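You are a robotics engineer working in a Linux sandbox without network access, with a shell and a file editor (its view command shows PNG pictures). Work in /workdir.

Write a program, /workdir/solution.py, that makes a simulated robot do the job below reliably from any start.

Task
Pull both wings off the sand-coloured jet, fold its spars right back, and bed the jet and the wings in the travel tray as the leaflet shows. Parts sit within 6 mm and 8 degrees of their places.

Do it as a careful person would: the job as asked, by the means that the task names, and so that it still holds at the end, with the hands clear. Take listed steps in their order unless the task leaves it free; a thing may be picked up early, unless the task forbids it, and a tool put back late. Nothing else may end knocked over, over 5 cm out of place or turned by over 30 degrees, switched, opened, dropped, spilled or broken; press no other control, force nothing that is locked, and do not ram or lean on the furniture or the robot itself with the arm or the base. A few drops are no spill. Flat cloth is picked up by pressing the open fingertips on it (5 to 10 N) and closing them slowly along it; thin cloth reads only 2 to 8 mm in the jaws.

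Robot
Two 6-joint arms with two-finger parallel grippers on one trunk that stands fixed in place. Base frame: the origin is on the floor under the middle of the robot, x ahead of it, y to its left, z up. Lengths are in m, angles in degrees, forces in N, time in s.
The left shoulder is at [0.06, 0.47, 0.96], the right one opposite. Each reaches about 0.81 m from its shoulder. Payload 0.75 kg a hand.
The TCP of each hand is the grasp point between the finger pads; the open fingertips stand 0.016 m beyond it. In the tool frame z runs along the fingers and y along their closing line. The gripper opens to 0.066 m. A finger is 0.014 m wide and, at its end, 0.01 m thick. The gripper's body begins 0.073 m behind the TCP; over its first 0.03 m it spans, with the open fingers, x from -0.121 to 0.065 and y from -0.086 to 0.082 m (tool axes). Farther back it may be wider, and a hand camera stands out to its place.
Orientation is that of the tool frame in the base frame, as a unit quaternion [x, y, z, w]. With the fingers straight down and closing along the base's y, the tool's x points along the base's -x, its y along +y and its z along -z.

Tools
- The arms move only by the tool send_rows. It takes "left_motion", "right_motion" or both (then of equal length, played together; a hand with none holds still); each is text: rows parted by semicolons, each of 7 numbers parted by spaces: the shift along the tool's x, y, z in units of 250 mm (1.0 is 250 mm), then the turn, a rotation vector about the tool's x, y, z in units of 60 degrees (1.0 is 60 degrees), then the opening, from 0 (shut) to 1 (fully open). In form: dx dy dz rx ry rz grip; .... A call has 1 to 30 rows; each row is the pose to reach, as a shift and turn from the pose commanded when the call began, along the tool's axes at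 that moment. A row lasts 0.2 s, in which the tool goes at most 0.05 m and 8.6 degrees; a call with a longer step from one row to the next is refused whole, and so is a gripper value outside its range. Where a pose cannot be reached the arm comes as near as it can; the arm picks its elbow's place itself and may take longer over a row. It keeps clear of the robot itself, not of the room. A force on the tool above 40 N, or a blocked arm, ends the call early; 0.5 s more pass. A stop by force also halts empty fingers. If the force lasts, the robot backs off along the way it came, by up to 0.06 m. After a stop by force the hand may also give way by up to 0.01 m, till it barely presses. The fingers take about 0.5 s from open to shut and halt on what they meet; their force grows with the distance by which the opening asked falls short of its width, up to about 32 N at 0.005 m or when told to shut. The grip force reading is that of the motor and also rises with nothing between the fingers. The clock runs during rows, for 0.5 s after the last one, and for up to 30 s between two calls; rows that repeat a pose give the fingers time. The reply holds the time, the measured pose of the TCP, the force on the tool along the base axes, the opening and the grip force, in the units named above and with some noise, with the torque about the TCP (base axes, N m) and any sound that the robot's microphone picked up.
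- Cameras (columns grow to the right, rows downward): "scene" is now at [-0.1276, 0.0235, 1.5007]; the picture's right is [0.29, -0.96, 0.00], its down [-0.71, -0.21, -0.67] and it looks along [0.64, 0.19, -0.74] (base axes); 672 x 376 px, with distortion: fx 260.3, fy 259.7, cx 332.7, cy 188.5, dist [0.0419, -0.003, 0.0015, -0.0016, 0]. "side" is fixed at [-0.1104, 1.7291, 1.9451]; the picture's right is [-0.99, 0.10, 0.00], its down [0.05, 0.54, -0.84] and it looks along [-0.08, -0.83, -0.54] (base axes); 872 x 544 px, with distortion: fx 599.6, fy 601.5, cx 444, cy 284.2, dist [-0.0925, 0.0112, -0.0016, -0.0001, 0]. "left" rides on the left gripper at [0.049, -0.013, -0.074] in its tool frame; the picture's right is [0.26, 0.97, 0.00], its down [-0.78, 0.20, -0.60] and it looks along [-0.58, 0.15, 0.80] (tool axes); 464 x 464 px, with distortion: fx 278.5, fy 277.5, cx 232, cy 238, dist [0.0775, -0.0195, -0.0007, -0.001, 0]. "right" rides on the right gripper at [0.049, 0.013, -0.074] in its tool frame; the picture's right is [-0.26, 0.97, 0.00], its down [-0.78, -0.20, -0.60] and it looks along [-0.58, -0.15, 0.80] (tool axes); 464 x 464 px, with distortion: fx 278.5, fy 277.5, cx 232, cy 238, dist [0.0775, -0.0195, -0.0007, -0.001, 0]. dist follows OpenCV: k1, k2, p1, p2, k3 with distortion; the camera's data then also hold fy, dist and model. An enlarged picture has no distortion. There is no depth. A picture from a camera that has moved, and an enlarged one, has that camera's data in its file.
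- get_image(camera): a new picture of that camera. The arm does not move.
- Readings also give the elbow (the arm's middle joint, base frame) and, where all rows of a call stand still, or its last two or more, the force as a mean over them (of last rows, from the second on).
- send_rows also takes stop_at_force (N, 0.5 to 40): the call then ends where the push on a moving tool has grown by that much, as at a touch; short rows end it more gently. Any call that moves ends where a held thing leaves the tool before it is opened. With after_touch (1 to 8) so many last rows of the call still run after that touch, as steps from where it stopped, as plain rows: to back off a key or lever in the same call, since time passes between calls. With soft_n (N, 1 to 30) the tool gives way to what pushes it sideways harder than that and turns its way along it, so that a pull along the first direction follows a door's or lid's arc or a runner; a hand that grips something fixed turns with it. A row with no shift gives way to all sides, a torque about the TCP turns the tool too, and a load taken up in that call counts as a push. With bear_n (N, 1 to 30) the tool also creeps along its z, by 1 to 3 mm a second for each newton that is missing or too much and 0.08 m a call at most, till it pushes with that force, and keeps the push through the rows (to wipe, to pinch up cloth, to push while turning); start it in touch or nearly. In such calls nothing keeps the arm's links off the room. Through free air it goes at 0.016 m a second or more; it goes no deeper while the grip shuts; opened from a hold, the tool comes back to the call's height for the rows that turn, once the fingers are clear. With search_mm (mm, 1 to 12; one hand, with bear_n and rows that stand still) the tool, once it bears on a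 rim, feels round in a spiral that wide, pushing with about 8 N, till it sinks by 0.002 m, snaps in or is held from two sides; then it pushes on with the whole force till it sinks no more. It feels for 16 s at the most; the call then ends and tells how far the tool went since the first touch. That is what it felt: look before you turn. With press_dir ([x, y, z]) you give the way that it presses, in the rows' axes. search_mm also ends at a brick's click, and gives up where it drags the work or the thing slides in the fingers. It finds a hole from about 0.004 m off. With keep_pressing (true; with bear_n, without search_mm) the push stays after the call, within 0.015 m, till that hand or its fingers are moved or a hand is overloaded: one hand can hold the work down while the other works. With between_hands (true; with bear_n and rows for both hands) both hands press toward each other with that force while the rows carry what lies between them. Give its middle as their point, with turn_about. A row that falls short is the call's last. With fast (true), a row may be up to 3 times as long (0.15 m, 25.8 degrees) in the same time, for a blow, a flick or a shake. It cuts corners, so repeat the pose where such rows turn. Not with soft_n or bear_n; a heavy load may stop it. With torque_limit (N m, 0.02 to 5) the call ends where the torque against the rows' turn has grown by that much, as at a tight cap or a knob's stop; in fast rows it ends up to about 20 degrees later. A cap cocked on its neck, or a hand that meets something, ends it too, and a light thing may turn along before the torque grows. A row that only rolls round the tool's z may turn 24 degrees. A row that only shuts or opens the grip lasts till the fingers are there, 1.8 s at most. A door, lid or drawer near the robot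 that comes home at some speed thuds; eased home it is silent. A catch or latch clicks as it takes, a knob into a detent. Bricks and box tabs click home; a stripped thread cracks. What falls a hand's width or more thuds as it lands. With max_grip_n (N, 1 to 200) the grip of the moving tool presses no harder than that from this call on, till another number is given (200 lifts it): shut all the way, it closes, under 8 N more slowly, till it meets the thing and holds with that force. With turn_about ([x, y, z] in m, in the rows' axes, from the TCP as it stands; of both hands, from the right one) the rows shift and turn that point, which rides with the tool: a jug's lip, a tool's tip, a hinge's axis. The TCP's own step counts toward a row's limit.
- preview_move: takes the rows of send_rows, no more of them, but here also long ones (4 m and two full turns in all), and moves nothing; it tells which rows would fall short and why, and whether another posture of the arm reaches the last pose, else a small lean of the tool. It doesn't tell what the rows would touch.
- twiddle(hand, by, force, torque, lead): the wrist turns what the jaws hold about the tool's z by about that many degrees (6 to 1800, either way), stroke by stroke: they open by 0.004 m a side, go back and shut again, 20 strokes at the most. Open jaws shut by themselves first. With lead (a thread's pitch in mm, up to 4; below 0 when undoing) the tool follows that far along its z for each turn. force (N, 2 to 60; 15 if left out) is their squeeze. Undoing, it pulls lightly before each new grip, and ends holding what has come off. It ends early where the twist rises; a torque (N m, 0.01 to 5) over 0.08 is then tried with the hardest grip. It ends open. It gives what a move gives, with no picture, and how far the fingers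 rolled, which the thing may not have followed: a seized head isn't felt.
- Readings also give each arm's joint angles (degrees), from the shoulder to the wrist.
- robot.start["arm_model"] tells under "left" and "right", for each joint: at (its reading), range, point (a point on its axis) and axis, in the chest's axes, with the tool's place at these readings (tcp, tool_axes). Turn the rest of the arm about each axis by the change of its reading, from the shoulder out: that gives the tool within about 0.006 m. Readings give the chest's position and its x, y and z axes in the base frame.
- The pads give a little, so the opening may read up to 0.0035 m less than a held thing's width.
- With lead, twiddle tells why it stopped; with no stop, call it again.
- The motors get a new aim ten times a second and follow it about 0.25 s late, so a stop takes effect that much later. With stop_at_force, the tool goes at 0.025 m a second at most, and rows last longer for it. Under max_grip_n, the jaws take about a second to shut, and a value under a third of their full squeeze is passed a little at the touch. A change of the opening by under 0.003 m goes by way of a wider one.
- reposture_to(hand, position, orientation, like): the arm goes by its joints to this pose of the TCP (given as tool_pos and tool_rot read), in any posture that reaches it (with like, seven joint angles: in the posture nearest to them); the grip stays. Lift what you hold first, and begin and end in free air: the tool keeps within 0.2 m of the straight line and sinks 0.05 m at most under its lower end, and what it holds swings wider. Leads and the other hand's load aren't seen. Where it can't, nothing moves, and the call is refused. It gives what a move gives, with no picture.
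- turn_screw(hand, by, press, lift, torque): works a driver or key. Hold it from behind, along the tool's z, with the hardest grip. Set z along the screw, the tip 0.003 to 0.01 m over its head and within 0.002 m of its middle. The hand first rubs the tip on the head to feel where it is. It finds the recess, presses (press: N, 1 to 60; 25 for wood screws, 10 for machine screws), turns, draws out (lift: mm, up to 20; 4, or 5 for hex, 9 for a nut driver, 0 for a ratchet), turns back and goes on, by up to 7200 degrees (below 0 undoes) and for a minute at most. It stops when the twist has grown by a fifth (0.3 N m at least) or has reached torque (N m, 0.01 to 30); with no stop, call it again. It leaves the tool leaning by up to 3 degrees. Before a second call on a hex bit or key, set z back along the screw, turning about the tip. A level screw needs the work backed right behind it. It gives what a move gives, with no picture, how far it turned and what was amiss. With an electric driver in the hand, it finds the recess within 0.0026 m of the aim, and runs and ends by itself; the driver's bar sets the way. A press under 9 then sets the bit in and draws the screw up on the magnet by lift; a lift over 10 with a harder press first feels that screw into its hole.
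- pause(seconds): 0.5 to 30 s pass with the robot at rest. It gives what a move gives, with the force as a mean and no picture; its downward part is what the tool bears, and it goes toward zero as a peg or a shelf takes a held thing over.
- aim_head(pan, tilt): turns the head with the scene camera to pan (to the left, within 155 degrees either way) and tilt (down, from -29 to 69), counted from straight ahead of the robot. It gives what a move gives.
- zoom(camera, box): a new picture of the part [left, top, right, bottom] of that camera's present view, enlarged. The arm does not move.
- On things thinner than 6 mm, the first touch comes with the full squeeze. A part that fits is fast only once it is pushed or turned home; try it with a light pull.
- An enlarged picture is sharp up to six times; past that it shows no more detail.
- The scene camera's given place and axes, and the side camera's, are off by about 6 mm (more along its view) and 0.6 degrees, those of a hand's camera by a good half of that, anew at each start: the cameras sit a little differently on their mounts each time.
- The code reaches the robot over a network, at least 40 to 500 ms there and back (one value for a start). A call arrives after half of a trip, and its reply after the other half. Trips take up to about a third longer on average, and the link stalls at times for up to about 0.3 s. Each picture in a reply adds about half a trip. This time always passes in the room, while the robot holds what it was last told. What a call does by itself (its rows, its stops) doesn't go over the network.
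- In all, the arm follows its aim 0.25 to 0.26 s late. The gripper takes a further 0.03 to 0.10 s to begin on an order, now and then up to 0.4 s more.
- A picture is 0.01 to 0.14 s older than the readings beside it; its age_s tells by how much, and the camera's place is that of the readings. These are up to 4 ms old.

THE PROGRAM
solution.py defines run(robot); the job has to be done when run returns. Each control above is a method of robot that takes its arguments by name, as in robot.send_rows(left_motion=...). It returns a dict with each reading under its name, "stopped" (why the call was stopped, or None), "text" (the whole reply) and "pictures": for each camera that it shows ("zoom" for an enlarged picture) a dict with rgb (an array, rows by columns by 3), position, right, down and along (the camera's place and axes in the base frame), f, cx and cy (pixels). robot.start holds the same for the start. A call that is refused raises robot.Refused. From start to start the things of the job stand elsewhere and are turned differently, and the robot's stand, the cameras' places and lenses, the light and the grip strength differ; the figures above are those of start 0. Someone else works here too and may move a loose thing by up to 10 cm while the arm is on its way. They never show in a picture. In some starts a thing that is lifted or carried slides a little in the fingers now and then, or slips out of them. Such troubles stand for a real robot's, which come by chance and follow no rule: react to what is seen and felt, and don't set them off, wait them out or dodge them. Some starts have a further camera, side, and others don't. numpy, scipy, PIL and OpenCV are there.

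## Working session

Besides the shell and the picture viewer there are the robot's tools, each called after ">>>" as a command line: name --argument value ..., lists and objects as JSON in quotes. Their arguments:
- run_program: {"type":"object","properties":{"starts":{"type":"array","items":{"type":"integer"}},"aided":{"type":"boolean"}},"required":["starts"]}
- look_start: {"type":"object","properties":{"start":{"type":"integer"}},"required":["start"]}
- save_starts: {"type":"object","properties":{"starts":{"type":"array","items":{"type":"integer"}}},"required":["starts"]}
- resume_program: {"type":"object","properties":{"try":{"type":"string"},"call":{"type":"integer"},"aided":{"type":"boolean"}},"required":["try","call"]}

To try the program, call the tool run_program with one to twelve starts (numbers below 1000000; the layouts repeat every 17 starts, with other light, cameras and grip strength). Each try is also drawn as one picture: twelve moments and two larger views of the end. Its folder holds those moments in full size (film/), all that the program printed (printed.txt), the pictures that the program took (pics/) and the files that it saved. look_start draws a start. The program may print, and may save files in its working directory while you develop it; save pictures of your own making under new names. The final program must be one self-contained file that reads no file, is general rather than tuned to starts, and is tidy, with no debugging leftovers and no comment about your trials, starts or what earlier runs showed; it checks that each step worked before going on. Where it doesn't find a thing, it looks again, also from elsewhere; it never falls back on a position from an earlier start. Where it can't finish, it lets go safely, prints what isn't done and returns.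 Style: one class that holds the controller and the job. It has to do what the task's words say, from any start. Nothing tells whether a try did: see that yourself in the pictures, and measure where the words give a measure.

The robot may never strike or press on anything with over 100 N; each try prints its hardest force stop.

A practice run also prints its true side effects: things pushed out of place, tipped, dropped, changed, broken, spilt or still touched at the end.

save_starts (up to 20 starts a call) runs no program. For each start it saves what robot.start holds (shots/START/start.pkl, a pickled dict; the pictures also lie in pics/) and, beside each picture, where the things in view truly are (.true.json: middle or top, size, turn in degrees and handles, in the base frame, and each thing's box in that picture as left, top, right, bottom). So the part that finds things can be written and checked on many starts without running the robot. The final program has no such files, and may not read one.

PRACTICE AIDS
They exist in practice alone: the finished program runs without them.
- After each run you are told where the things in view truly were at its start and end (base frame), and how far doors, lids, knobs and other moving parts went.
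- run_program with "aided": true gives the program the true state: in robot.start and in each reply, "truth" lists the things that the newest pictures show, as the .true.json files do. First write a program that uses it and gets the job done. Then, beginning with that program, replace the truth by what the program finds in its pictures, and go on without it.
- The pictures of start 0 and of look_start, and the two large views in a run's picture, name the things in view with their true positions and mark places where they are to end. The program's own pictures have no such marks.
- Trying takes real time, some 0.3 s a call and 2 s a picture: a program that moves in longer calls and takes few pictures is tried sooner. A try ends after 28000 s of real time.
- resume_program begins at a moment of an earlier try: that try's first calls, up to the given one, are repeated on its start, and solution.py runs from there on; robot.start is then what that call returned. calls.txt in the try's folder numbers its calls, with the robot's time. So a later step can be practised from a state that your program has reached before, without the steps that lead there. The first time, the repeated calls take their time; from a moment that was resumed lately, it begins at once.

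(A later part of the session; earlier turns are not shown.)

```bash
cd /workdir && ls -la . src dev && cat build.sh && wc -l src/*.py && cat src/00_head.py
```

```text
.:
total 92
drwxr-xr-x  9 agent agent  4096 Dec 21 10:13 .
drwxr-xr-x 22 root  root   4096 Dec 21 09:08 ..
-rwxr-xr-x  1 agent agent   194 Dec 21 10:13 build.sh
drwxr-xr-x  2 agent agent  4096 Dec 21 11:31 dev
drwxr-xr-x  2 agent agent  4096 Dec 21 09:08 pics
drwxr-xr-x 44 agent agent  4096 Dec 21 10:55 runs
drwxr-xr-x 36 agent agent  4096 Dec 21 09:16 shots
-rw-r--r--  1 agent agent 45897 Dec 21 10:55 solution.py
drwxr-xr-x  2 agent agent  4096 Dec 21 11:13 src
drwxr-xr-x  3 agent agent  4096 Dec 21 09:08 start0
drwxr-xr-x  2 agent agent  4096 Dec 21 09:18 v

dev:
total 1636
drwxr-xr-x 2 agent agent    4096 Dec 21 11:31 .
drwxr-xr-x 9 agent agent    4096 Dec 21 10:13 ..
-rw-r--r-- 1 agent agent    2132 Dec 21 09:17 base.py
-rw-r--r-- 1 agent agent    2249 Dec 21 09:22 base2.py
-rw-r--r-- 1 agent agent    3747 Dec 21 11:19 bundle.py
-rw-r--r-- 1 agent agent    1175 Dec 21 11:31 cache9.py
-rw-r--r-- 1 agent agent     544 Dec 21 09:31 data5.py
-rw-r--r-- 1 agent agent    1908 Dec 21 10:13 e1.py
-rw-r--r-- 1 agent agent    1130 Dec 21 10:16 e2.py
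-rw-r--r-- 1 agent agent    1876 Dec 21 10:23 e3.py
-rw-r--r-- 1 agent agent    2067 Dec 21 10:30 e4.py
-rw-r--r-- 1 agent agent    1660 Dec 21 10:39 e5.py
-rw-r--r-- 1 agent agent    1806 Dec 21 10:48 e6.py
-rw-r--r-- 1 agent agent    3571 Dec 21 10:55 e7.py
-rw-r--r-- 1 agent agent    2823 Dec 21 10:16 expbase.py
-rw-r--r-- 1 agent agent 1450347 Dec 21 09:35 jetmap.npz
-rw-r--r-- 1 agent agent    1222 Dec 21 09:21 kin.py
-rw-r--r-- 1 agent agent    1168 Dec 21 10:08 lib.py
-rw-r--r-- 1 agent agent    4654 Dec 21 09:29 loc.py
-rw-r--r-- 1 agent agent     676 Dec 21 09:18 mont.py
-rw-r--r-- 1 agent agent    1051 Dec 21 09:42 plot.py
-rw-r--r-- 1 agent agent    5144 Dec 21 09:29 poses005.pkl
-rw-r--r-- 1 agent agent     176 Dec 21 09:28 scenefix.npy
-rw-r--r-- 1 agent agent     793 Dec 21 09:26 showlog.py
-rw-r--r-- 1 agent agent     658 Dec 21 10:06 st.py
-rw-r--r-- 1 agent agent     414 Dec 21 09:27 t1.py
-rw-r--r-- 1 agent agent     857 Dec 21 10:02 t10.py
-rw-r--r-- 1 agent agent     313 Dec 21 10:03 t11.py
-rw-r--r-- 1 agent agent     455 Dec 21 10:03 t12.py
-rw-r--r-- 1 agent agent     349 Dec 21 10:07 t13.py
-rw-r--r-- 1 agent agent    1380 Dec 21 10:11 t14.py
-rw-r--r-- 1 agent agent     226 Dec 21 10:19 t15.py
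-rw-r--r-- 1 agent agent     616 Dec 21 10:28 t16.py
-rw-r--r-- 1 agent agent    2594 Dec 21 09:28 t2.py
-rw-r--r-- 1 agent agent    1240 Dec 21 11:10 t20.py
-rw-r--r-- 1 agent agent    1009 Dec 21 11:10 t21.py
-rw-r--r-- 1 agent agent     970 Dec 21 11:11 t22.py
-rw-r--r-- 1 agent agent    1218 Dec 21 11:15 t23.py
-rw-r--r-- 1 agent agent     787 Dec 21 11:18 t24.py
-rw-r--r-- 1 agent agent    1256 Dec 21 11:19 t25.py
-rw-r--r-- 1 agent agent    2327 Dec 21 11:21 t26.py
-rw-r--r-- 1 agent agent    1103 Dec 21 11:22 t27.py
-rw-r--r-- 1 agent agent     850 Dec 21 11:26 t28.py
-rw-r--r-- 1 agent agent     414 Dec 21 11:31 t29.py
-rw-r--r-- 1 agent agent     749 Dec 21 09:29 t3.py
-rw-r--r-- 1 agent agent    1396 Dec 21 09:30 t4.py
-rw-r--r-- 1 agent agent    1493 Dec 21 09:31 t5.py
-rw-r--r-- 1 agent agent    1691 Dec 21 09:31 t6.py
-rw-r--r-- 1 agent agent     432 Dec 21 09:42 t7.py
-rw-r--r-- 1 agent agent    3506 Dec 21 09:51 t8.py
-rw-r--r-- 1 agent agent     889 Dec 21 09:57 t9.py
-rw-r--r-- 1 agent agent     261 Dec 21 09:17 truth.py
-rw-r--r-- 1 agent agent    2027 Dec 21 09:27 vis.py

src:
total 72
drwxr-xr-x 2 agent agent  4096 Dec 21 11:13 .
drwxr-xr-x 9 agent agent  4096 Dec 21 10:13 ..
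-rw-r--r-- 1 agent agent  8306 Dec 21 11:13 00_head.py
-rw-r--r-- 1 agent agent  8498 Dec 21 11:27 10_models.py
-rw-r--r-- 1 agent agent 12997 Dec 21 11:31 20_vision.py
-rw-r--r-- 1 agent agent  7554 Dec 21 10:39 40_robot.py
-rw-r--r-- 1 agent agent  7014 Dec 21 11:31 50_look.py
-rw-r--r-- 1 agent agent  5403 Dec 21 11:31 60_find.py
#!/bin/sh
cd /workdir
if [ -n "$1" ]; then cat src/[0-8]*.py dev/expbase.py dev/$1 > solution.py; else cat src/*.py > solution.py; fi
python3 -c "compile(open('solution.py').read(),'s','exec')"
  215 src/00_head.py
  162 src/10_models.py
  239 src/20_vision.py
  159 src/40_robot.py
  137 src/50_look.py
   99 src/60_find.py
 1011 total
"""Pack the model jet: wings off, spars back, jet and wings into the travel tray.

Lengths are in millimetres and poses are 4 x 4 matrices. The working frame is the board's: its
origin lies in the middle of the cutting mat, x points away from the robot, y to its left, z up.
Every picture is registered to the mat's grid and the tray, which also calibrates the arm that
took it. The parts are found and followed by matching their outlines in these pictures.
"""
from functools import lru_cache
from itertools import product
from types import SimpleNamespace as Record

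import cv2
import numpy as np
from scipy.ndimage import gaussian_filter1d
from scipy.spatial import ConvexHull
from scipy.spatial.transform import Rotation

UP = np.array([0.0, 0.0, 1.0])


# ---------------------------------------------------------------- poses

def shift(x=0.0, y=0.0, z=0.0):
    pose = np.eye(4)
    pose[:3, 3] = x, y, z
    return pose


def turn(axis, degrees):
    pose = np.eye(4)
    i, j = {"x": (1, 2), "y": (2, 0), "z": (0, 1)}[axis]
    pose[i, i] = pose[j, j] = np.cos(np.radians(degrees))
    pose[j, i] = np.sin(np.radians(degrees))
    pose[i, j] = -pose[j, i]
    return pose


def frame(axes, origin):
    pose = np.eye(4)
    pose[:3, :3], pose[:3, 3] = axes, origin
    return pose


def inverse(pose):
    return frame(pose[:3, :3].T, -pose[:3, 3] @ pose[:3, :3])


def place(pose, points):
    return np.asarray(points, float) @ pose[:3, :3].T + pose[:3, 3]


def unit(vectors):
    return vectors / (np.linalg.norm(vectors, axis=-1, keepdims=True) + 1e-12)


def nudge(pose, step):
    """Shift a pose by step[:3] and turn it about its own origin by step[3:] (degrees)."""
    spin = Rotation.from_rotvec(step[3:], degrees=True).as_matrix()
    return frame(spin @ pose[:3, :3], pose[:3, 3] + step[:3])


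def gap(start, goal):
    """The step that nudges start onto goal."""
    spin = Rotation.from_matrix(goal[:3, :3] @ start[:3, :3].T).as_rotvec(degrees=True)
    return np.r_[goal[:3, 3] - start[:3, 3], spin]


def apart(start, goal):
    """Distance and angle between two poses."""
    return np.linalg.norm(gap(start, goal).reshape(2, 3), axis=1)


def heading(pose):
    return np.degrees(np.arctan2(pose[1, 0], pose[0, 0]))


def lean(pose):
    """How far a pose's z axis is from the vertical."""
    return np.degrees(np.arccos(min(1.0, abs(pose[2, 2]))))


# ---------------------------------------------------------------- the arms

UPPER_ARM, FOREARM, WRIST, ELBOW_SET = 305.94, 300.0, 200.0, 11.31
JOINT_LOW = np.array([-120, -90, 26, -110, 8, -168])
JOINT_HIGH = np.array([120, 66, 165, 110, 122, 168])
FULL_OPENING, FINGERTIP = 66.0, 16.0
DOWN = turn("y", 180)
LEAD_ONWARD = np.array([0.12, -0.1, 0.1, 0.18, 0.18, 0.15])
LEAD_BACK = np.array([-0.12, -2.0, -0.7, -0.18, -0.15, -0.15])

# Spread of an arm's unknown errors: its foot's pose, joint zeros, tool shift and joint slack.
ARM_SPREAD = np.r_[8, 8, 8, 0.3, 0.3, 0.7, 0.7, 1, 1.2, 3, 3, 3, 3, 2, 2,
                   0.12, 0.2, 0.2, 0.4, 0.4, 0.4]


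def forward(joints):
    """The tool's pose, seen from the shoulder."""
    waist, shoulder, elbow, roll, pitch, twist = joints
    return (turn("z", waist) @ turn("y", shoulder + ELBOW_SET) @ shift(z=UPPER_ARM)
            @ turn("y", elbow - ELBOW_SET) @ shift(z=FOREARM)
            @ turn("z", roll) @ turn("y", pitch) @ turn("z", twist) @ shift(z=WRIST))


def backward(pose):
    """The joints for a tool pose seen from the shoulder; out of reach, the arm is stretched."""
    x, y, z = pose[:3, 3] - WRIST * pose[:3, 2]
    span = np.sqrt(x * x + y * y + z * z)
    bend = np.arccos(np.clip((span ** 2 - UPPER_ARM ** 2 - FOREARM ** 2)
                             / (2 * UPPER_ARM * FOREARM), -1, 1))
    rise = np.arctan2(np.hypot(x, y), z) - np.arctan2(FOREARM * np.sin(bend),
                                                      UPPER_ARM + FOREARM * np.cos(bend))
    waist, rise, bend = np.degrees([np.arctan2(y, x), rise, bend])
    rest = (turn("z", waist) @ turn("y", rise + bend)).T[:3, :3] @ pose[:3, :3]
    wrist = np.degrees([np.arctan2(rest[1, 2], rest[0, 2]), np.arccos(np.clip(rest[2, 2], -1, 1)),
                        np.arctan2(rest[2, 1], -rest[2, 0])])
    return np.r_[waist, rise - ELBOW_SET, bend + ELBOW_SET, wrist]


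# ---------------------------------------------------------------- shapes

def edges(chain, channel, spacing=5.0, closed=False, inside=None, facing=None):
    """Samples along a chain of edges. The channel is brighter on the chain's left, seen from
    above, or on the side of the point inside; with facing, the chain shows from that side only."""
    chain = np.array(list(chain) + list(chain[:1]) * closed, float)
    points, tangents = [], []
    for start, end in zip(chain[:-1], chain[1:]):
        count = max(1, round(np.linalg.norm(end - start) / spacing))
        points.append(start + np.outer((np.arange(count) + 0.5) / count, end - start))
        tangents.append(np.tile(unit(end - start), (count, 1)))
    points, tangents = np.vstack(points), np.vstack(tangents)
    inward = np.cross(UP, tangents) if inside is None else unit(np.array(inside) - points)
    return Record(channel=channel, points=points, tangents=tangents, inward=inward,
                  facing=np.zeros_like(points) + (0 if facing is None else facing))


def merged(groups):
    """Join edge samples into one group for each channel."""
    return [Record(channel=channel, **{key: np.vstack([vars(group)[key] for group in groups
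                                                       if group.channel == channel])
                                       for key in ("points", "tangents", "inward", "facing")})
            for channel in sorted({group.channel for group in groups})]


def moved(pose, groups):
    axes = pose[:3, :3].T
    return [Record(channel=group.channel, points=place(pose, group.points),
                   tangents=group.tangents @ axes, inward=group.inward @ axes,
                   facing=group.facing @ axes) for group in groups]


def solid(corners):
    """A convex solid: its corners, its face planes and points spread over its skin."""
    corners = np.array(corners, float)
    hull = ConvexHull(corners)
    skin = []
    for triangle in corners[hull.simplices]:
        count = int(np.linalg.norm(triangle - np.roll(triangle, 1, 0), axis=1).max() / 4) + 1
        a, b = np.triu_indices(count + 1)
        skin.append(np.c_[a, b - a, count - b] @ triangle / count)
    skin = np.vstack(skin)
    skin = skin[np.unique(np.round(skin / 3.5), axis=0, return_index=True)[1]]
    return Record(corners=corners, planes=np.unique(hull.equations.round(4), axis=0),
                  skin=np.vstack([skin, corners]))


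def prism(outline, bottom, top):
    return solid([(x, y, z) for x, y in outline for z in (bottom, top)])


def block(xs, ys, zs):
    return solid(list(product(xs, ys, zs)))


def rectangle(xs, ys, z):
    return [(xs[0], ys[0], z), (xs[1], ys[0], z), (xs[1], ys[1], z), (xs[0], ys[1], z)]


def depth(solids, points):
    """How far points lie outside the nearest of some solids (below zero: inside)."""
    return np.min([(points @ each.planes[:, :3].T + each.planes[:, 3]).max(-1)
                   for each in solids], axis=0)


def hidden(solids, points, eye, margin):
    """Which points the solids, grown by the margin, hide from the eye."""
    result = np.zeros(len(points), bool)
    rays = eye - points
    start = 7.0 / np.linalg.norm(rays, axis=1)
    for each in solids:
        height = points @ each.planes[:, :3].T + each.planes[:, 3] - margin
        slope = rays @ each.planes[:, :3].T + 1e-9
        crossing = -height / slope
        enter = np.where(slope < 0, crossing, -np.inf).max(1)
        leave = np.where(slope > 0, crossing, np.inf).min(1)
        result |= np.maximum(enter, start) < np.minimum(leave, 1)
    return result


MIRROR = np.diag([-1.0, 1, 1, 1])


def carried(pose, solids):
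    """Solids moved or mirrored by a pose."""
    return [Record(corners=place(pose, each.corners), skin=place(pose, each.skin),
                   planes=each.planes @ inverse(pose)) for each in solids]


def both_sides(solids):
    return solids + carried(MIRROR, solids)


def skin_of(pose, solids):
    return place(pose, np.vstack([each.skin for each in solids]))
```

```bash
cd /workdir && cat src/10_models.py src/20_vision.py
```

```text
# The cutting mat.
MAT, MAT_COLOUR = np.array([168.0, 428.0]), np.array([79.0, 89.0, 104.0])
MAT_EDGES = [edges(rectangle((-168, 168), (-428, 428), 0)[::-1], "warm", 8, closed=True)]
GRID = merged([edges([(x, -410, 0), (x, 410, 0)], "line", 12) for x in [*range(-150, 151, 20), 162]]
              + [edges([(-150, y, 0), (150, y, 0)], "line", 12)
                 for y in [*range(-410, 411, 20), -422, 422]])

# The tray, about its middle on the mat. The jet's nose and the wings' tips point along its y.
TRAY, TRAY_ON_MAT = np.array([123.0, 205.0]), shift(-20, -215)
TRAY_FLOOR, TRAY_RIM, BED_HEIGHT = 7.0, 27.0, 18.0
BED_OUTLINE = [(98, 66.8), (103.3, 197.6), (77.6, 183.1), (37, 80), (77.8, 64.9)]
TRAY_WALLS = ([block((-123, 123), (end * 201, end * 205), (0, TRAY_RIM)) for end in (-1, 1)]
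              + both_sides([block((119, 123), (-205, 205), (0, TRAY_RIM))]))
TRAY_SOLIDS = TRAY_WALLS + both_sides(
    [block((32, 108), (88, 96.5), (0, BED_HEIGHT)), block((60, 110), (159, 167.5), (0, BED_HEIGHT))]
    + [block((x - 3, x + 3), (y - 3, y + 3), (0, 25)) for x, y in
       ((35.5, 92.3), (104.8, 92.3), (63.2, 163.2), (106.9, 163.2), (60.7, 67))])
TRAY_SPACE = [block((-123, 123), (-205, 205), (0, TRAY_RIM))]
JET_BED = shift(z=TRAY_FLOOR)
WING_BEDS = {side: shift(side * 70.4, 131.2, BED_HEIGHT + 2.5) @ turn("z", side * 90)
             for side in (-1, 1)}

# The room behind the tray, where the leaflet stands.
LEAFLET_SPACE = [solid([(x, y, z) for y in (-420, 90) for x, z in
                        ((205, -10), (270, 275), (420, 275), (420, -10))])]


def tray_edges():
    def on_floor(outline):
        return [(x, y, 6.5) for x, y in outline]
    half = [edges(on_floor(BED_OUTLINE), "light", 4, closed=True),
            edges(on_floor([(118.7, 200), (118.7, -200)]), "warm", 6, facing=(-1, 0, 0)),
            edges(on_floor([(0, 200), (118, 200)]), "warm", 6, facing=(0, -1, 0)),
            edges(on_floor([(118, -201), (0, -201)]), "warm", 6, facing=(0, 1, 0)),
            edges([(119, 202.8, 25.7), (0, 202.8, 25.7)], "warm", 6, facing=(0, -1, 0)),
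            edges(rectangle((39.5, 61.5), (-74, -39.4), 13.5), "light", 5, closed=True),
            edges([(0, 74, 13.5), (12.7, 74, 13.5), (12.7, 100.5, 13.5), (0, 100.5, 13.5)], "light", 5)]
    return merged(half + moved(MIRROR, half))


TRAY_EDGES = tray_edges()

# The jet, about the middle of its footprint: x to starboard, y forward.
DECK = [(23.8, -80.7, 51.5), (46.1, -67.8, 51.8), (52.6, -59.3, 52.4), (68.5, -19.1, 49.5),
        (35.7, 58.8, 47.8), (15.9, 58.8, 48.6)]
TAILPLANE = [(x, y, 37.3) for x, y in ((47.7, -166.5), (55.1, -180.8), (102.1, -189), (111, -181.6),
                                       (108.7, -173), (49, -106.1))]
JET_PATCHES = [[(10.7, 45.5, 58.6), (0, 45.4, 61)], [(39.3, -113.3, 46.1), (27.4, -84.8, 47.5)],
               [(9.1, -182.3, 40.1), (17.1, -155.5, 43)],
               [(18.8, 1, 53), (28.6, 1, 53), (28.6, -9.7, 53), (18.8, -9.7, 53), (18.8, 1, 53)],
               [(21.3, 45.7, 50.7), (28.1, 45.7, 50.7), (28.1, 26, 52.1), (21.3, 26, 52.1),
                (21.3, 45.7, 50.7)]]
JET_SEAMS = [[(42.3, -20, 53), (42.3, -62, 52.7)], [(23.2, -38, 53.3), (23.2, -76, 52.5)],
             [(24, -37, 52.8), (57, -37.8, 52.2)], [(24, -55.9, 52.8), (50, -55.8, 52.2)],
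             [(0, -95.1, 49.8), (26, -95.1, 49)]]
JET_SOLIDS = (
    [solid([(side * x, y, z) for side in (-1, 1) for x, y, top in DECK[1:5] for z in (42, top + 1)]),
     solid([(side * x, y, z) for side in (-1, 1) for x, y, z in
            ((46, -165, 20), (46, -165, 40), (46, -60, 47), (14, -60, 54), (40, -60, 20),
             (35, 50, 22), (35, 50, 45), (9, -186, 40), (9, -186, 36))]),
     solid([(side * x, y, z) for side in (-1, 1) for x, y, z in
            ((6, -55, 53), (15, 47, 52), (8, 47, 64), (6, 85, 69), (6, 118, 65), (15, 125, 45),
             (15, 47, 35), (10, 47, 28), (10, 125, 28), (8, 160, 44), (8, 160, 30), (1, 190, 33))]),
     block((-5, 5), (80, 94), (0, 30))]
    + both_sides([solid([(x, y, z + rise) for x, y, z in TAILPLANE for rise in (-1.5, 1.5)]),
                  solid([(x + side, y, z) for side in (-2, 2) for x, y, z in
                         ((28.4, -108, 50), (28, -170, 44), (35, -190, 100), (35, -168, 100))]),
                  block((46, 55), (-68, -48), (0, 40))]))


def jet_edges():
    half = ([edges(chain, "warm", 4) for chain in (DECK, TAILPLANE, *JET_PATCHES)]
            + [edges(seam, "seam", 5) for seam in JET_SEAMS])
    return merged(half + moved(MIRROR, half))


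JET_EDGES = jet_edges()
JET_PLAN = [(rectangle((-75, 75), (-100, 190), 0), -0.4)] + [
    (place(mirror, outline), 1) for mirror in (np.eye(4), MIRROR)
    for outline in ([(0, -185, 0), (22, -160, 0), *DECK, (0, 45, 0)], TAILPLANE)]

# The starboard fin's root, and the starboard spar about its pivot; it folds clockwise.
FIN = shift(28.4, 0, 50) @ turn("y", 7.5)
WHEELS = [(0, 87, 0), (-50.5, -57, 0), (50.5, -57, 0)]
SPAR_PIVOT, SPAR_FOLD = (56.0, -43.0, 47.0), 48.0
SPAR = [(2, -10.9), (59.8, -20.1), (63.2, -4.1), (8, 11.1)]
SPAR_SOLIDS = [prism(SPAR, -2, 2)]
SPAR_EDGES = [edges([(x, y, 1.3) for x, y in SPAR], "light", 3)]

# The starboard wing, about its middle, in the jet's axes. Its edges are sharp, its top is
# sand-coloured with dark seams, and its underside is plain grey.
WING = [(-66.6, -27.3), (67.8, -32.6), (58.8, -12.7), (51.1, -6.9), (-51.8, 33.3), (-67.0, -9.0)]
WING_SEAMS = [[(-50, 25.5), (49.6, -11)], [(-62, -12.1), (57, -22.7)], [(-55, -4.2), (-38, -5.3)],
              [(-31.8, -8), (-31.8, -26)], [(-15.4, -9), (-16, -17)], [(8, -14), (8.7, -28)],
              [(49.8, -12), (52.3, -27)]]
WING_SOLIDS = [solid([(x, y, 0) for x, y in WING]
                     + [(0.9 * x, 0.6 * y - 3, z) for x, y in WING for z in (-2.5, 2.5)])]
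WING_EDGES = merged(
    [edges([(x, y, 0) for x, y in WING], channel, 4, True, (0, -10, 0), (0, 0, face))
     for channel, face in (("warm", 1), ("light", -1))]
    + [edges([(x, y, 1.2) for x, y in seam], "seam", 4, facing=UP) for seam in WING_SEAMS])
WING_FACE = np.array([(x, y, 0) for x, y in product(range(-64, 65, 5), range(-32, 33, 5))
                      if cv2.pointPolygonTest(np.float32(WING), (x, y), True) > 2], float)
WING_SWEEP, WING_ON_MAT = 11.7, 2.5
SIDES = {-1: "port", 1: "starboard"}


def handed(side):
    """Makes a starboard part into that of the given side."""
    return MIRROR if side < 0 else np.eye(4)


def spar_frame(side, angle):
    return handed(side) @ shift(*SPAR_PIVOT) @ turn("z", -angle)


def new_tray(pose):
    return Record(name="tray", pose=pose, solids=TRAY_SOLIDS, edges=TRAY_EDGES)


def new_jet(pose, spars):
    solids = [each for side in SIDES for each in carried(spar_frame(side, spars[side]), SPAR_SOLIDS)]
    return Record(name="jet", pose=pose, spars=spars, solids=JET_SOLIDS + solids, edges=JET_EDGES)


def new_wing(side, pose):
    return Record(name=SIDES[side] + " wing", side=side, pose=pose,
                  solids=carried(handed(side), WING_SOLIDS), edges=moved(handed(side), WING_EDGES))


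# The hand, in the tool's frame, and the arm's links.
FINGER = [solid([(x, y, z) for z, back, front, thickness in
                 ((FINGERTIP, -7, 7, 9), (-50, -32, 26, 30), (-73, -32, 26, 30))
                 for x in (back, front) for y in (0, thickness)])]
HAND_BODY = [block((-30, 22), (-86, 86), (-73, -99)), block((-45, 30), (-38, 38), (-99, -215)),
             block((-121, -45), (-24, 24), (-93, -138))]
HAND_CAMERA = [block((22, 65), (-30, -2), (-68, -100))]
LINK = [block((-42, 42), (-42, 42), (-30, 330))]


@lru_cache(maxsize=None)
def hand_solids(side, opening):
    """The two fingers, then the rest of the left (side 1) or the right hand."""
    across = np.diag([1.0, -1, 1, 1])
    finger = carried(shift(y=opening / 2), FINGER)
    return (finger + carried(across, finger) + HAND_BODY
            + (HAND_CAMERA if side > 0 else carried(across, HAND_CAMERA)))


def finger_edges(opening):
    """The fingers' outline as the hand's camera sees it, in the tool's frame."""
    groups = []
    for side in (-1, 1):
        def at(x, y, z):
            return x, side * (opening / 2 + y), z
        inside = at(0, 6, -5)
        groups += [edges([at(3.5, 0, 16), at(-3.5, 0, 16)], "dark", 1.5, inside=inside),
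                   edges([at(-5.6, 0.2, 14), at(-18.5, 3.8, -22)], "dark", 3, inside=inside),
                   edges([at(5.3, 2.9, 13.7), at(10.6, 14.4, -12.5)], "dark", 3, inside=inside)]
    return merged(groups)


# ---------------------------------------------------------------- pictures

def read_view(picture):
    """A picture with its lens and its camera's reported pose."""
    left, _, right = np.linalg.svd(np.array([picture[key] for key in ("right", "down", "along")]).T)
    return Record(rgb=picture["rgb"].astype(np.float32), screens=[],
                  size=np.array(picture["rgb"].shape[1::-1]),
                  pose=frame(left @ right, 1000 * np.array(picture["position"])),
                  focus=np.array([picture["f"], picture.get("fy", picture["f"])]),
                  middle=np.array([picture["cx"], picture["cy"]]),
                  bend=np.array(picture.get("dist", [0.0] * 5), float))


def colour_gains(view):
    """The gains that give the mat its own colour, or None where too little of it shows."""
    points = plan_points((0, 210), (160, 210), 0, 8).reshape(-1, 3)
    colours = sample(cv2.blur(view.rgb, (3, 3)), project(view, points[shown(view, points)]))
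    colours = colours[colours.min(1) > 45]
    if len(colours) < 300:
        return None
    blueness = colours[:, 2] / colours[:, 0]
    return MAT_COLOUR / np.median(colours[blueness > np.percentile(blueness, 95) - 0.2], axis=0)


def develop(view, gains):
    """Work out the channels in which edges and colours are looked for."""
    rgb = view.rgb * np.float32(gains)
    red, green, blue = cv2.split(rgb)
    soft = cv2.GaussianBlur(green, (0, 0), 1.0)
    floor, roof = (cv2.morphologyEx(soft, kind, np.ones((9, 9)))
                   for kind in (cv2.MORPH_OPEN, cv2.MORPH_CLOSE))
    view.yellow = cv2.GaussianBlur((green - blue) / (green + blue + 20), (0, 0), 1.5)
    mat = cv2.dilate(cv2.morphologyEx(view.yellow, cv2.MORPH_OPEN, np.ones((5, 5))),
                     np.ones((5, 5))) < -0.038
    view.sand = np.clip((view.yellow - 0.058) / 0.02, -1, 1)
    view.grey = np.clip(np.minimum((0.022 - view.yellow) / 0.012, (floor - 125) / 25), -1, 1)
    view.line = np.minimum(1.5 * (soft - floor) / (floor + 15), 0.8) * mat
    view.seam = np.minimum(0.8 * (roof - soft) / (roof + 15), 0.15) * (view.yellow > 0.03)
    view.light, view.dark = green / 150, -np.log(rgb.mean(2) + 8) / 2
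    view.warm = ((red + green) / 2 - blue) / 70


def project(view, points):
    local = place(inverse(view.pose), points)
    x, y = np.moveaxis(local[..., :2] / np.maximum(local[..., 2:], 1.0), -1, 0)
    k1, k2, p1, p2, _ = view.bend
    r2 = np.minimum(x * x + y * y, 2.2)
    grow = 1 + k1 * r2 + k2 * r2 * r2
    return np.stack([x * grow + 2 * p1 * x * y + p2 * (r2 + 2 * x * x),
                     y * grow + 2 * p2 * x * y + p1 * (r2 + 2 * y * y)], -1) * view.focus + view.middle


def rays(view, pixels):
    flat = (np.reshape(pixels, (-1, 1, 2)) - view.middle) / view.focus
    flat = cv2.undistortPoints(flat, np.eye(3), view.bend)[:, 0]
    return unit(np.c_[flat, np.ones(len(flat))] @ view.pose[:3, :3].T)


def sample(image, pixels):
    flat = pixels.reshape(-1, 2).astype(np.float32)
    padded = np.pad(flat, ((0, 1000 - len(flat) % 1000), (0, 0))).reshape(-1, 1000, 2)
    values = cv2.remap(image, padded, None, cv2.INTER_LINEAR)
    return values.reshape(-1, *image.shape[2:])[:len(flat)].reshape(pixels.shape[:-1] + image.shape[2:])


def plan_points(middle, half, height, cell):
    """A square raster of points at one height; its columns run along x and its rows along y."""
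    xs, ys = (np.arange(-reach, reach + 1e-6, cell) + centre for centre, reach in zip(middle, half))
    return np.stack([*np.meshgrid(xs, ys), np.full((len(ys), len(xs)), float(height))], -1)


def shown(view, points, screens=(), margin=1.5):
    """Which points are in the picture and behind none of the screens, given as (pose, solids)."""
    pixels = project(view, points)
    seen = ((pixels > 3) & (pixels < view.size - 4)).all(1)
    seen &= (points - view.pose[:3, 3]) @ view.pose[:3, 2] > 20
    for pose, solids in [*view.screens, *screens]:
        into = inverse(pose)
        seen[seen] = ~hidden(solids, place(into, points[seen]), place(into, view.pose[:3, 3]), margin)
    return seen


def visible(view, groups, pose, screens=(), margin=1.5, backdrops=()):
    """The samples of a model at this pose that the view shows, in the model's frame. An
    outline does not show against the backdrops, which are as light as the model."""
    result, eye = [], view.pose[:3, 3]
    for group, there in zip(groups, moved(pose, groups)):
        keep = ((eye - there.points) * there.facing).sum(1) >= 0
        if keep.any():
            keep[keep] = shown(view, there.points[keep], screens, margin)
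        if backdrops and group.channel != "seam":
            keep[keep] = shown(view, 2 * there.points[keep] - eye, backdrops, margin)
        if keep.any():
            result.append(Record(channel=group.channel, **{
                key: vars(group)[key][keep] for key in ("points", "tangents", "inward", "facing")}))
    return result


def unscreened(view, screens):
    """The picture's mask: one where none of the screens shows, and zero elsewhere."""
    mask = np.ones(view.size[::-1], np.float32)
    for pose, solids in [*view.screens, *screens]:
        for each in solids:
            points = place(pose, each.skin[::len(each.skin) // 300 + 1])
            points = np.vstack([points, place(pose, each.corners)])
            points = points[(points - view.pose[:3, 3]) @ view.pose[:3, 2] > 15]
            if len(points) > 2:
                cv2.fillConvexPoly(mask, cv2.convexHull(project(view, points).astype(np.int32)), 0)
    return cv2.erode(mask, np.ones((7, 7)))


def match(view, group, reach):
    """Look across each edge sample, up to reach (mm), for its edge in the picture. Gives the
    planes through the camera in which the edges lie, their strengths and the mm in a pixel."""
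    pixels = project(view, group.points)
    along = unit(project(view, group.points + group.tangents) - pixels)
    across = along[:, ::-1] * (-1, 1)
    sideways = ((project(view, group.points + group.inward) - pixels) * across).sum(1)
    across *= np.where(sideways < 0, -1, 1)[:, None]
    grain = (group.points - view.pose[:3, 3]) @ view.pose[:3, 2] / view.focus[0]
    limit = np.maximum(reach / grain, 2.0)
    if group.channel == "line":
        limit = np.minimum(limit, 9 * np.abs(sideways))
    steps = np.arange(-np.ceil(limit.max()) - 2, np.ceil(limit.max()) + 2.1, 0.5)
    line = pixels[:, None] + across[:, None] * steps[:, None]
    profile = sum(sample(vars(view)[group.channel], line + along[:, None] * k) for k in (-1.5, 0, 1.5))
    if group.channel in ("line", "seam"):
        answer = gaussian_filter1d(profile, 1, axis=1) * (np.abs(sideways) > 0.4)[:, None]
    else:
        answer = gaussian_filter1d(profile, 2, axis=1, order=1) * 3
    peaks = (answer >= np.roll(answer, 1, 1)) & (answer > np.roll(answer, -1, 1))
    nearness = 1 - 0.5 * (steps / limit[:, None]) ** 2
    worth = np.minimum(answer, 0.6 + 0.2 * answer) * peaks * nearness * (nearness > 0.5)
    best = np.clip(worth.argmax(1), 1, len(steps) - 2)
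    before, peak, after = (answer[np.arange(len(best)), best + k] for k in (-1, 0, 1))
    offset = steps[best] + np.clip(0.25 * (after - before) / (2 * peak - before - after + 1e-9), -1, 1)
    found = pixels + across * offset[:, None]
    planes = unit(np.cross(rays(view, found), rays(view, found + along)))
    return planes, np.clip((peak - 0.1) / 0.2, 0, 1) * (worth.max(1) > 0), grain


def align(pose, sightings, prior, spread, reaches):
    """Fit a model's pose to its visible edges in some views, given as (view, samples) pairs.
    Gives the pose, what the pictures tell of it (an information matrix) and each sample's fit."""
    belief = np.linalg.inv(spread)
    told, support = np.zeros((6, 6)), np.zeros(0)
    for reach in reaches:
        found = [(own.points, np.broadcast_to(view.pose[:3, 3], own.points.shape),
                  *match(view, there, reach))
                 for view, groups in sightings for own, there in zip(groups, moved(pose, groups))]
        if not found:
            break
        points, eyes, planes, strength, grain = (np.concatenate(column) for column in zip(*found))
        noise = np.hypot(0.5, 0.6 * grain)
        for _ in range(4):
            there = place(pose, points)
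            miss = ((there - eyes) * planes).sum(1)
            slopes = np.c_[planes, np.radians(np.cross(there - pose[:3, 3], planes))]
            weight = strength / (1 + (miss / np.maximum(reach / 3, noise)) ** 2) ** 2
            weight = weight / noise ** 2 * min(0.5, 40 / (strength.sum() + 1))
            told = (slopes * weight[:, None]).T @ slopes
            pull = slopes.T @ (weight * miss) + belief @ gap(prior, pose)
            pose = nudge(pose, -np.linalg.solve(told + belief, pull))
        support = strength * np.exp(-0.5 * (miss / (1.5 * noise)) ** 2)
    return Record(pose=pose, told=told, support=support,
                  score=support.mean() if len(support) else 0.0)


def grid_turn(view):
    """The turn of a camera (a rotation vector) that makes the lines on the mat square."""
    ends = cv2.createLineSegmentDetector().detect(view.rgb[..., 1].astype(np.uint8))[0]
    ends = np.zeros((0, 2, 2)) if ends is None else ends.reshape(-1, 2, 2).astype(float)
    length = np.linalg.norm(ends[:, 0] - ends[:, 1], axis=1)
    keep = (length > 12) & (sample(view.yellow, ends.mean(1)) < -0.025) if len(ends) else []
    if np.sum(keep) < 15:
        return None
    planes = unit(np.cross(rays(view, ends[keep, 0]), rays(view, ends[keep, 1])))
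    length = length[keep]
    trials = Rotation.from_rotvec(list(product(np.arange(-10, 10.1), repeat=3)), degrees=True)
    miss = np.abs(trials.as_matrix()[:, :2] @ planes.T).min(1)
    best = trials[int((np.exp(-0.5 * (miss / 0.015) ** 2) @ length).argmax())]
    for _ in range(8):
        turned = best.apply(planes)
        axes = np.eye(3)[np.abs(turned[:, :2]).argmin(1)]
        miss, slopes = (turned * axes).sum(1), np.cross(turned, axes)
        weighted = slopes.T * length * np.exp(-0.5 * (miss / 0.01) ** 2)
        best = Rotation.from_rotvec(-np.linalg.solve(weighted @ slopes + 0.1 * np.eye(3),
                                                     weighted @ miss)) * best
    return best.as_rotvec(degrees=True)


def paint(shapes, half, cell, ground=0.0):
    """A plan of some outlines, each given with its value, about the origin."""
    plan = np.full((2 * int(half[1] / cell) + 1, 2 * int(half[0] / cell) + 1), ground, np.float32)
    for outline, value in shapes:
        corners = np.array(outline, float)[:, :2] / cell + np.array(plan.shape[::-1]) // 2
        cv2.fillPoly(plan, [np.round(corners * 16).astype(np.int32)], value, shift=4)
    return plan


def search(evidence, shapes, height, count, angles=range(0, 360, 6)):
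    """Level poses at one height where some outlines best cover the evidence in some views,
    given as (view, picture) pairs. Gives (score, pose) pairs, the best first."""
    middle, half, cell = np.array([20, 20]), np.array([380, 600]), 4
    points = plan_points(middle, half, height, cell)
    plan = sum(sample(picture, project(view, points)) for view, picture in evidence)
    reach = max(np.linalg.norm(np.array(outline)[:, :2], axis=1).max() for outline, _ in shapes) + cell
    found = []
    for angle in angles:
        pattern = paint([(place(turn("z", angle), outline), value) for outline, value in shapes],
                        (reach, reach), cell)
        _, score, _, corner = cv2.minMaxLoc(cv2.matchTemplate(plan, pattern, cv2.TM_CCORR))
        spot = middle - half + cell * (np.array(corner) + len(pattern) // 2)
        found.append((score, shift(*spot, height) @ turn("z", angle)))
    best = []
    for score, pose in sorted(found, key=lambda pair: -pair[0]):
        if len(best) < count and all((apart(pose, other) > (15, 13)).any() for _, other in best):
            best.append((score, pose))
    return best


def find_board(view):
    """The board's rough pose in a wide view whose camera is given in the robot's base frame."""
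    middle, half, cell = np.array([520, 0]), np.array([420, 720]), 6
    shapes = [(rectangle((-168, 168), (-428, 428), 0), -0.35),
              (rectangle((-143, 103), (-420, -10), 0), 0.5),
              (rectangle((-133, 93), (-410, -20), 0), -0.1)]
    best = (-1.0, None)
    for height in range(640, 861, 10):
        plan = sample(np.clip(view.warm, -0.4, 0.4), project(view, plan_points(middle, half, height, cell)))
        for angle in range(-12, 13, 3):
            pattern = paint([(place(turn("z", angle), outline), value) for outline, value in shapes],
                            MAT + 30, cell, 0.3)
            _, score, _, corner = cv2.minMaxLoc(cv2.matchTemplate(plan, pattern, cv2.TM_CCOEFF_NORMED))
            spot = middle - half + cell * (np.array(corner) + np.array(pattern.shape[::-1]) // 2)
            best = max(best, (score, shift(*spot, height) @ turn("z", angle)), key=lambda pair: pair[0])
    return best
```

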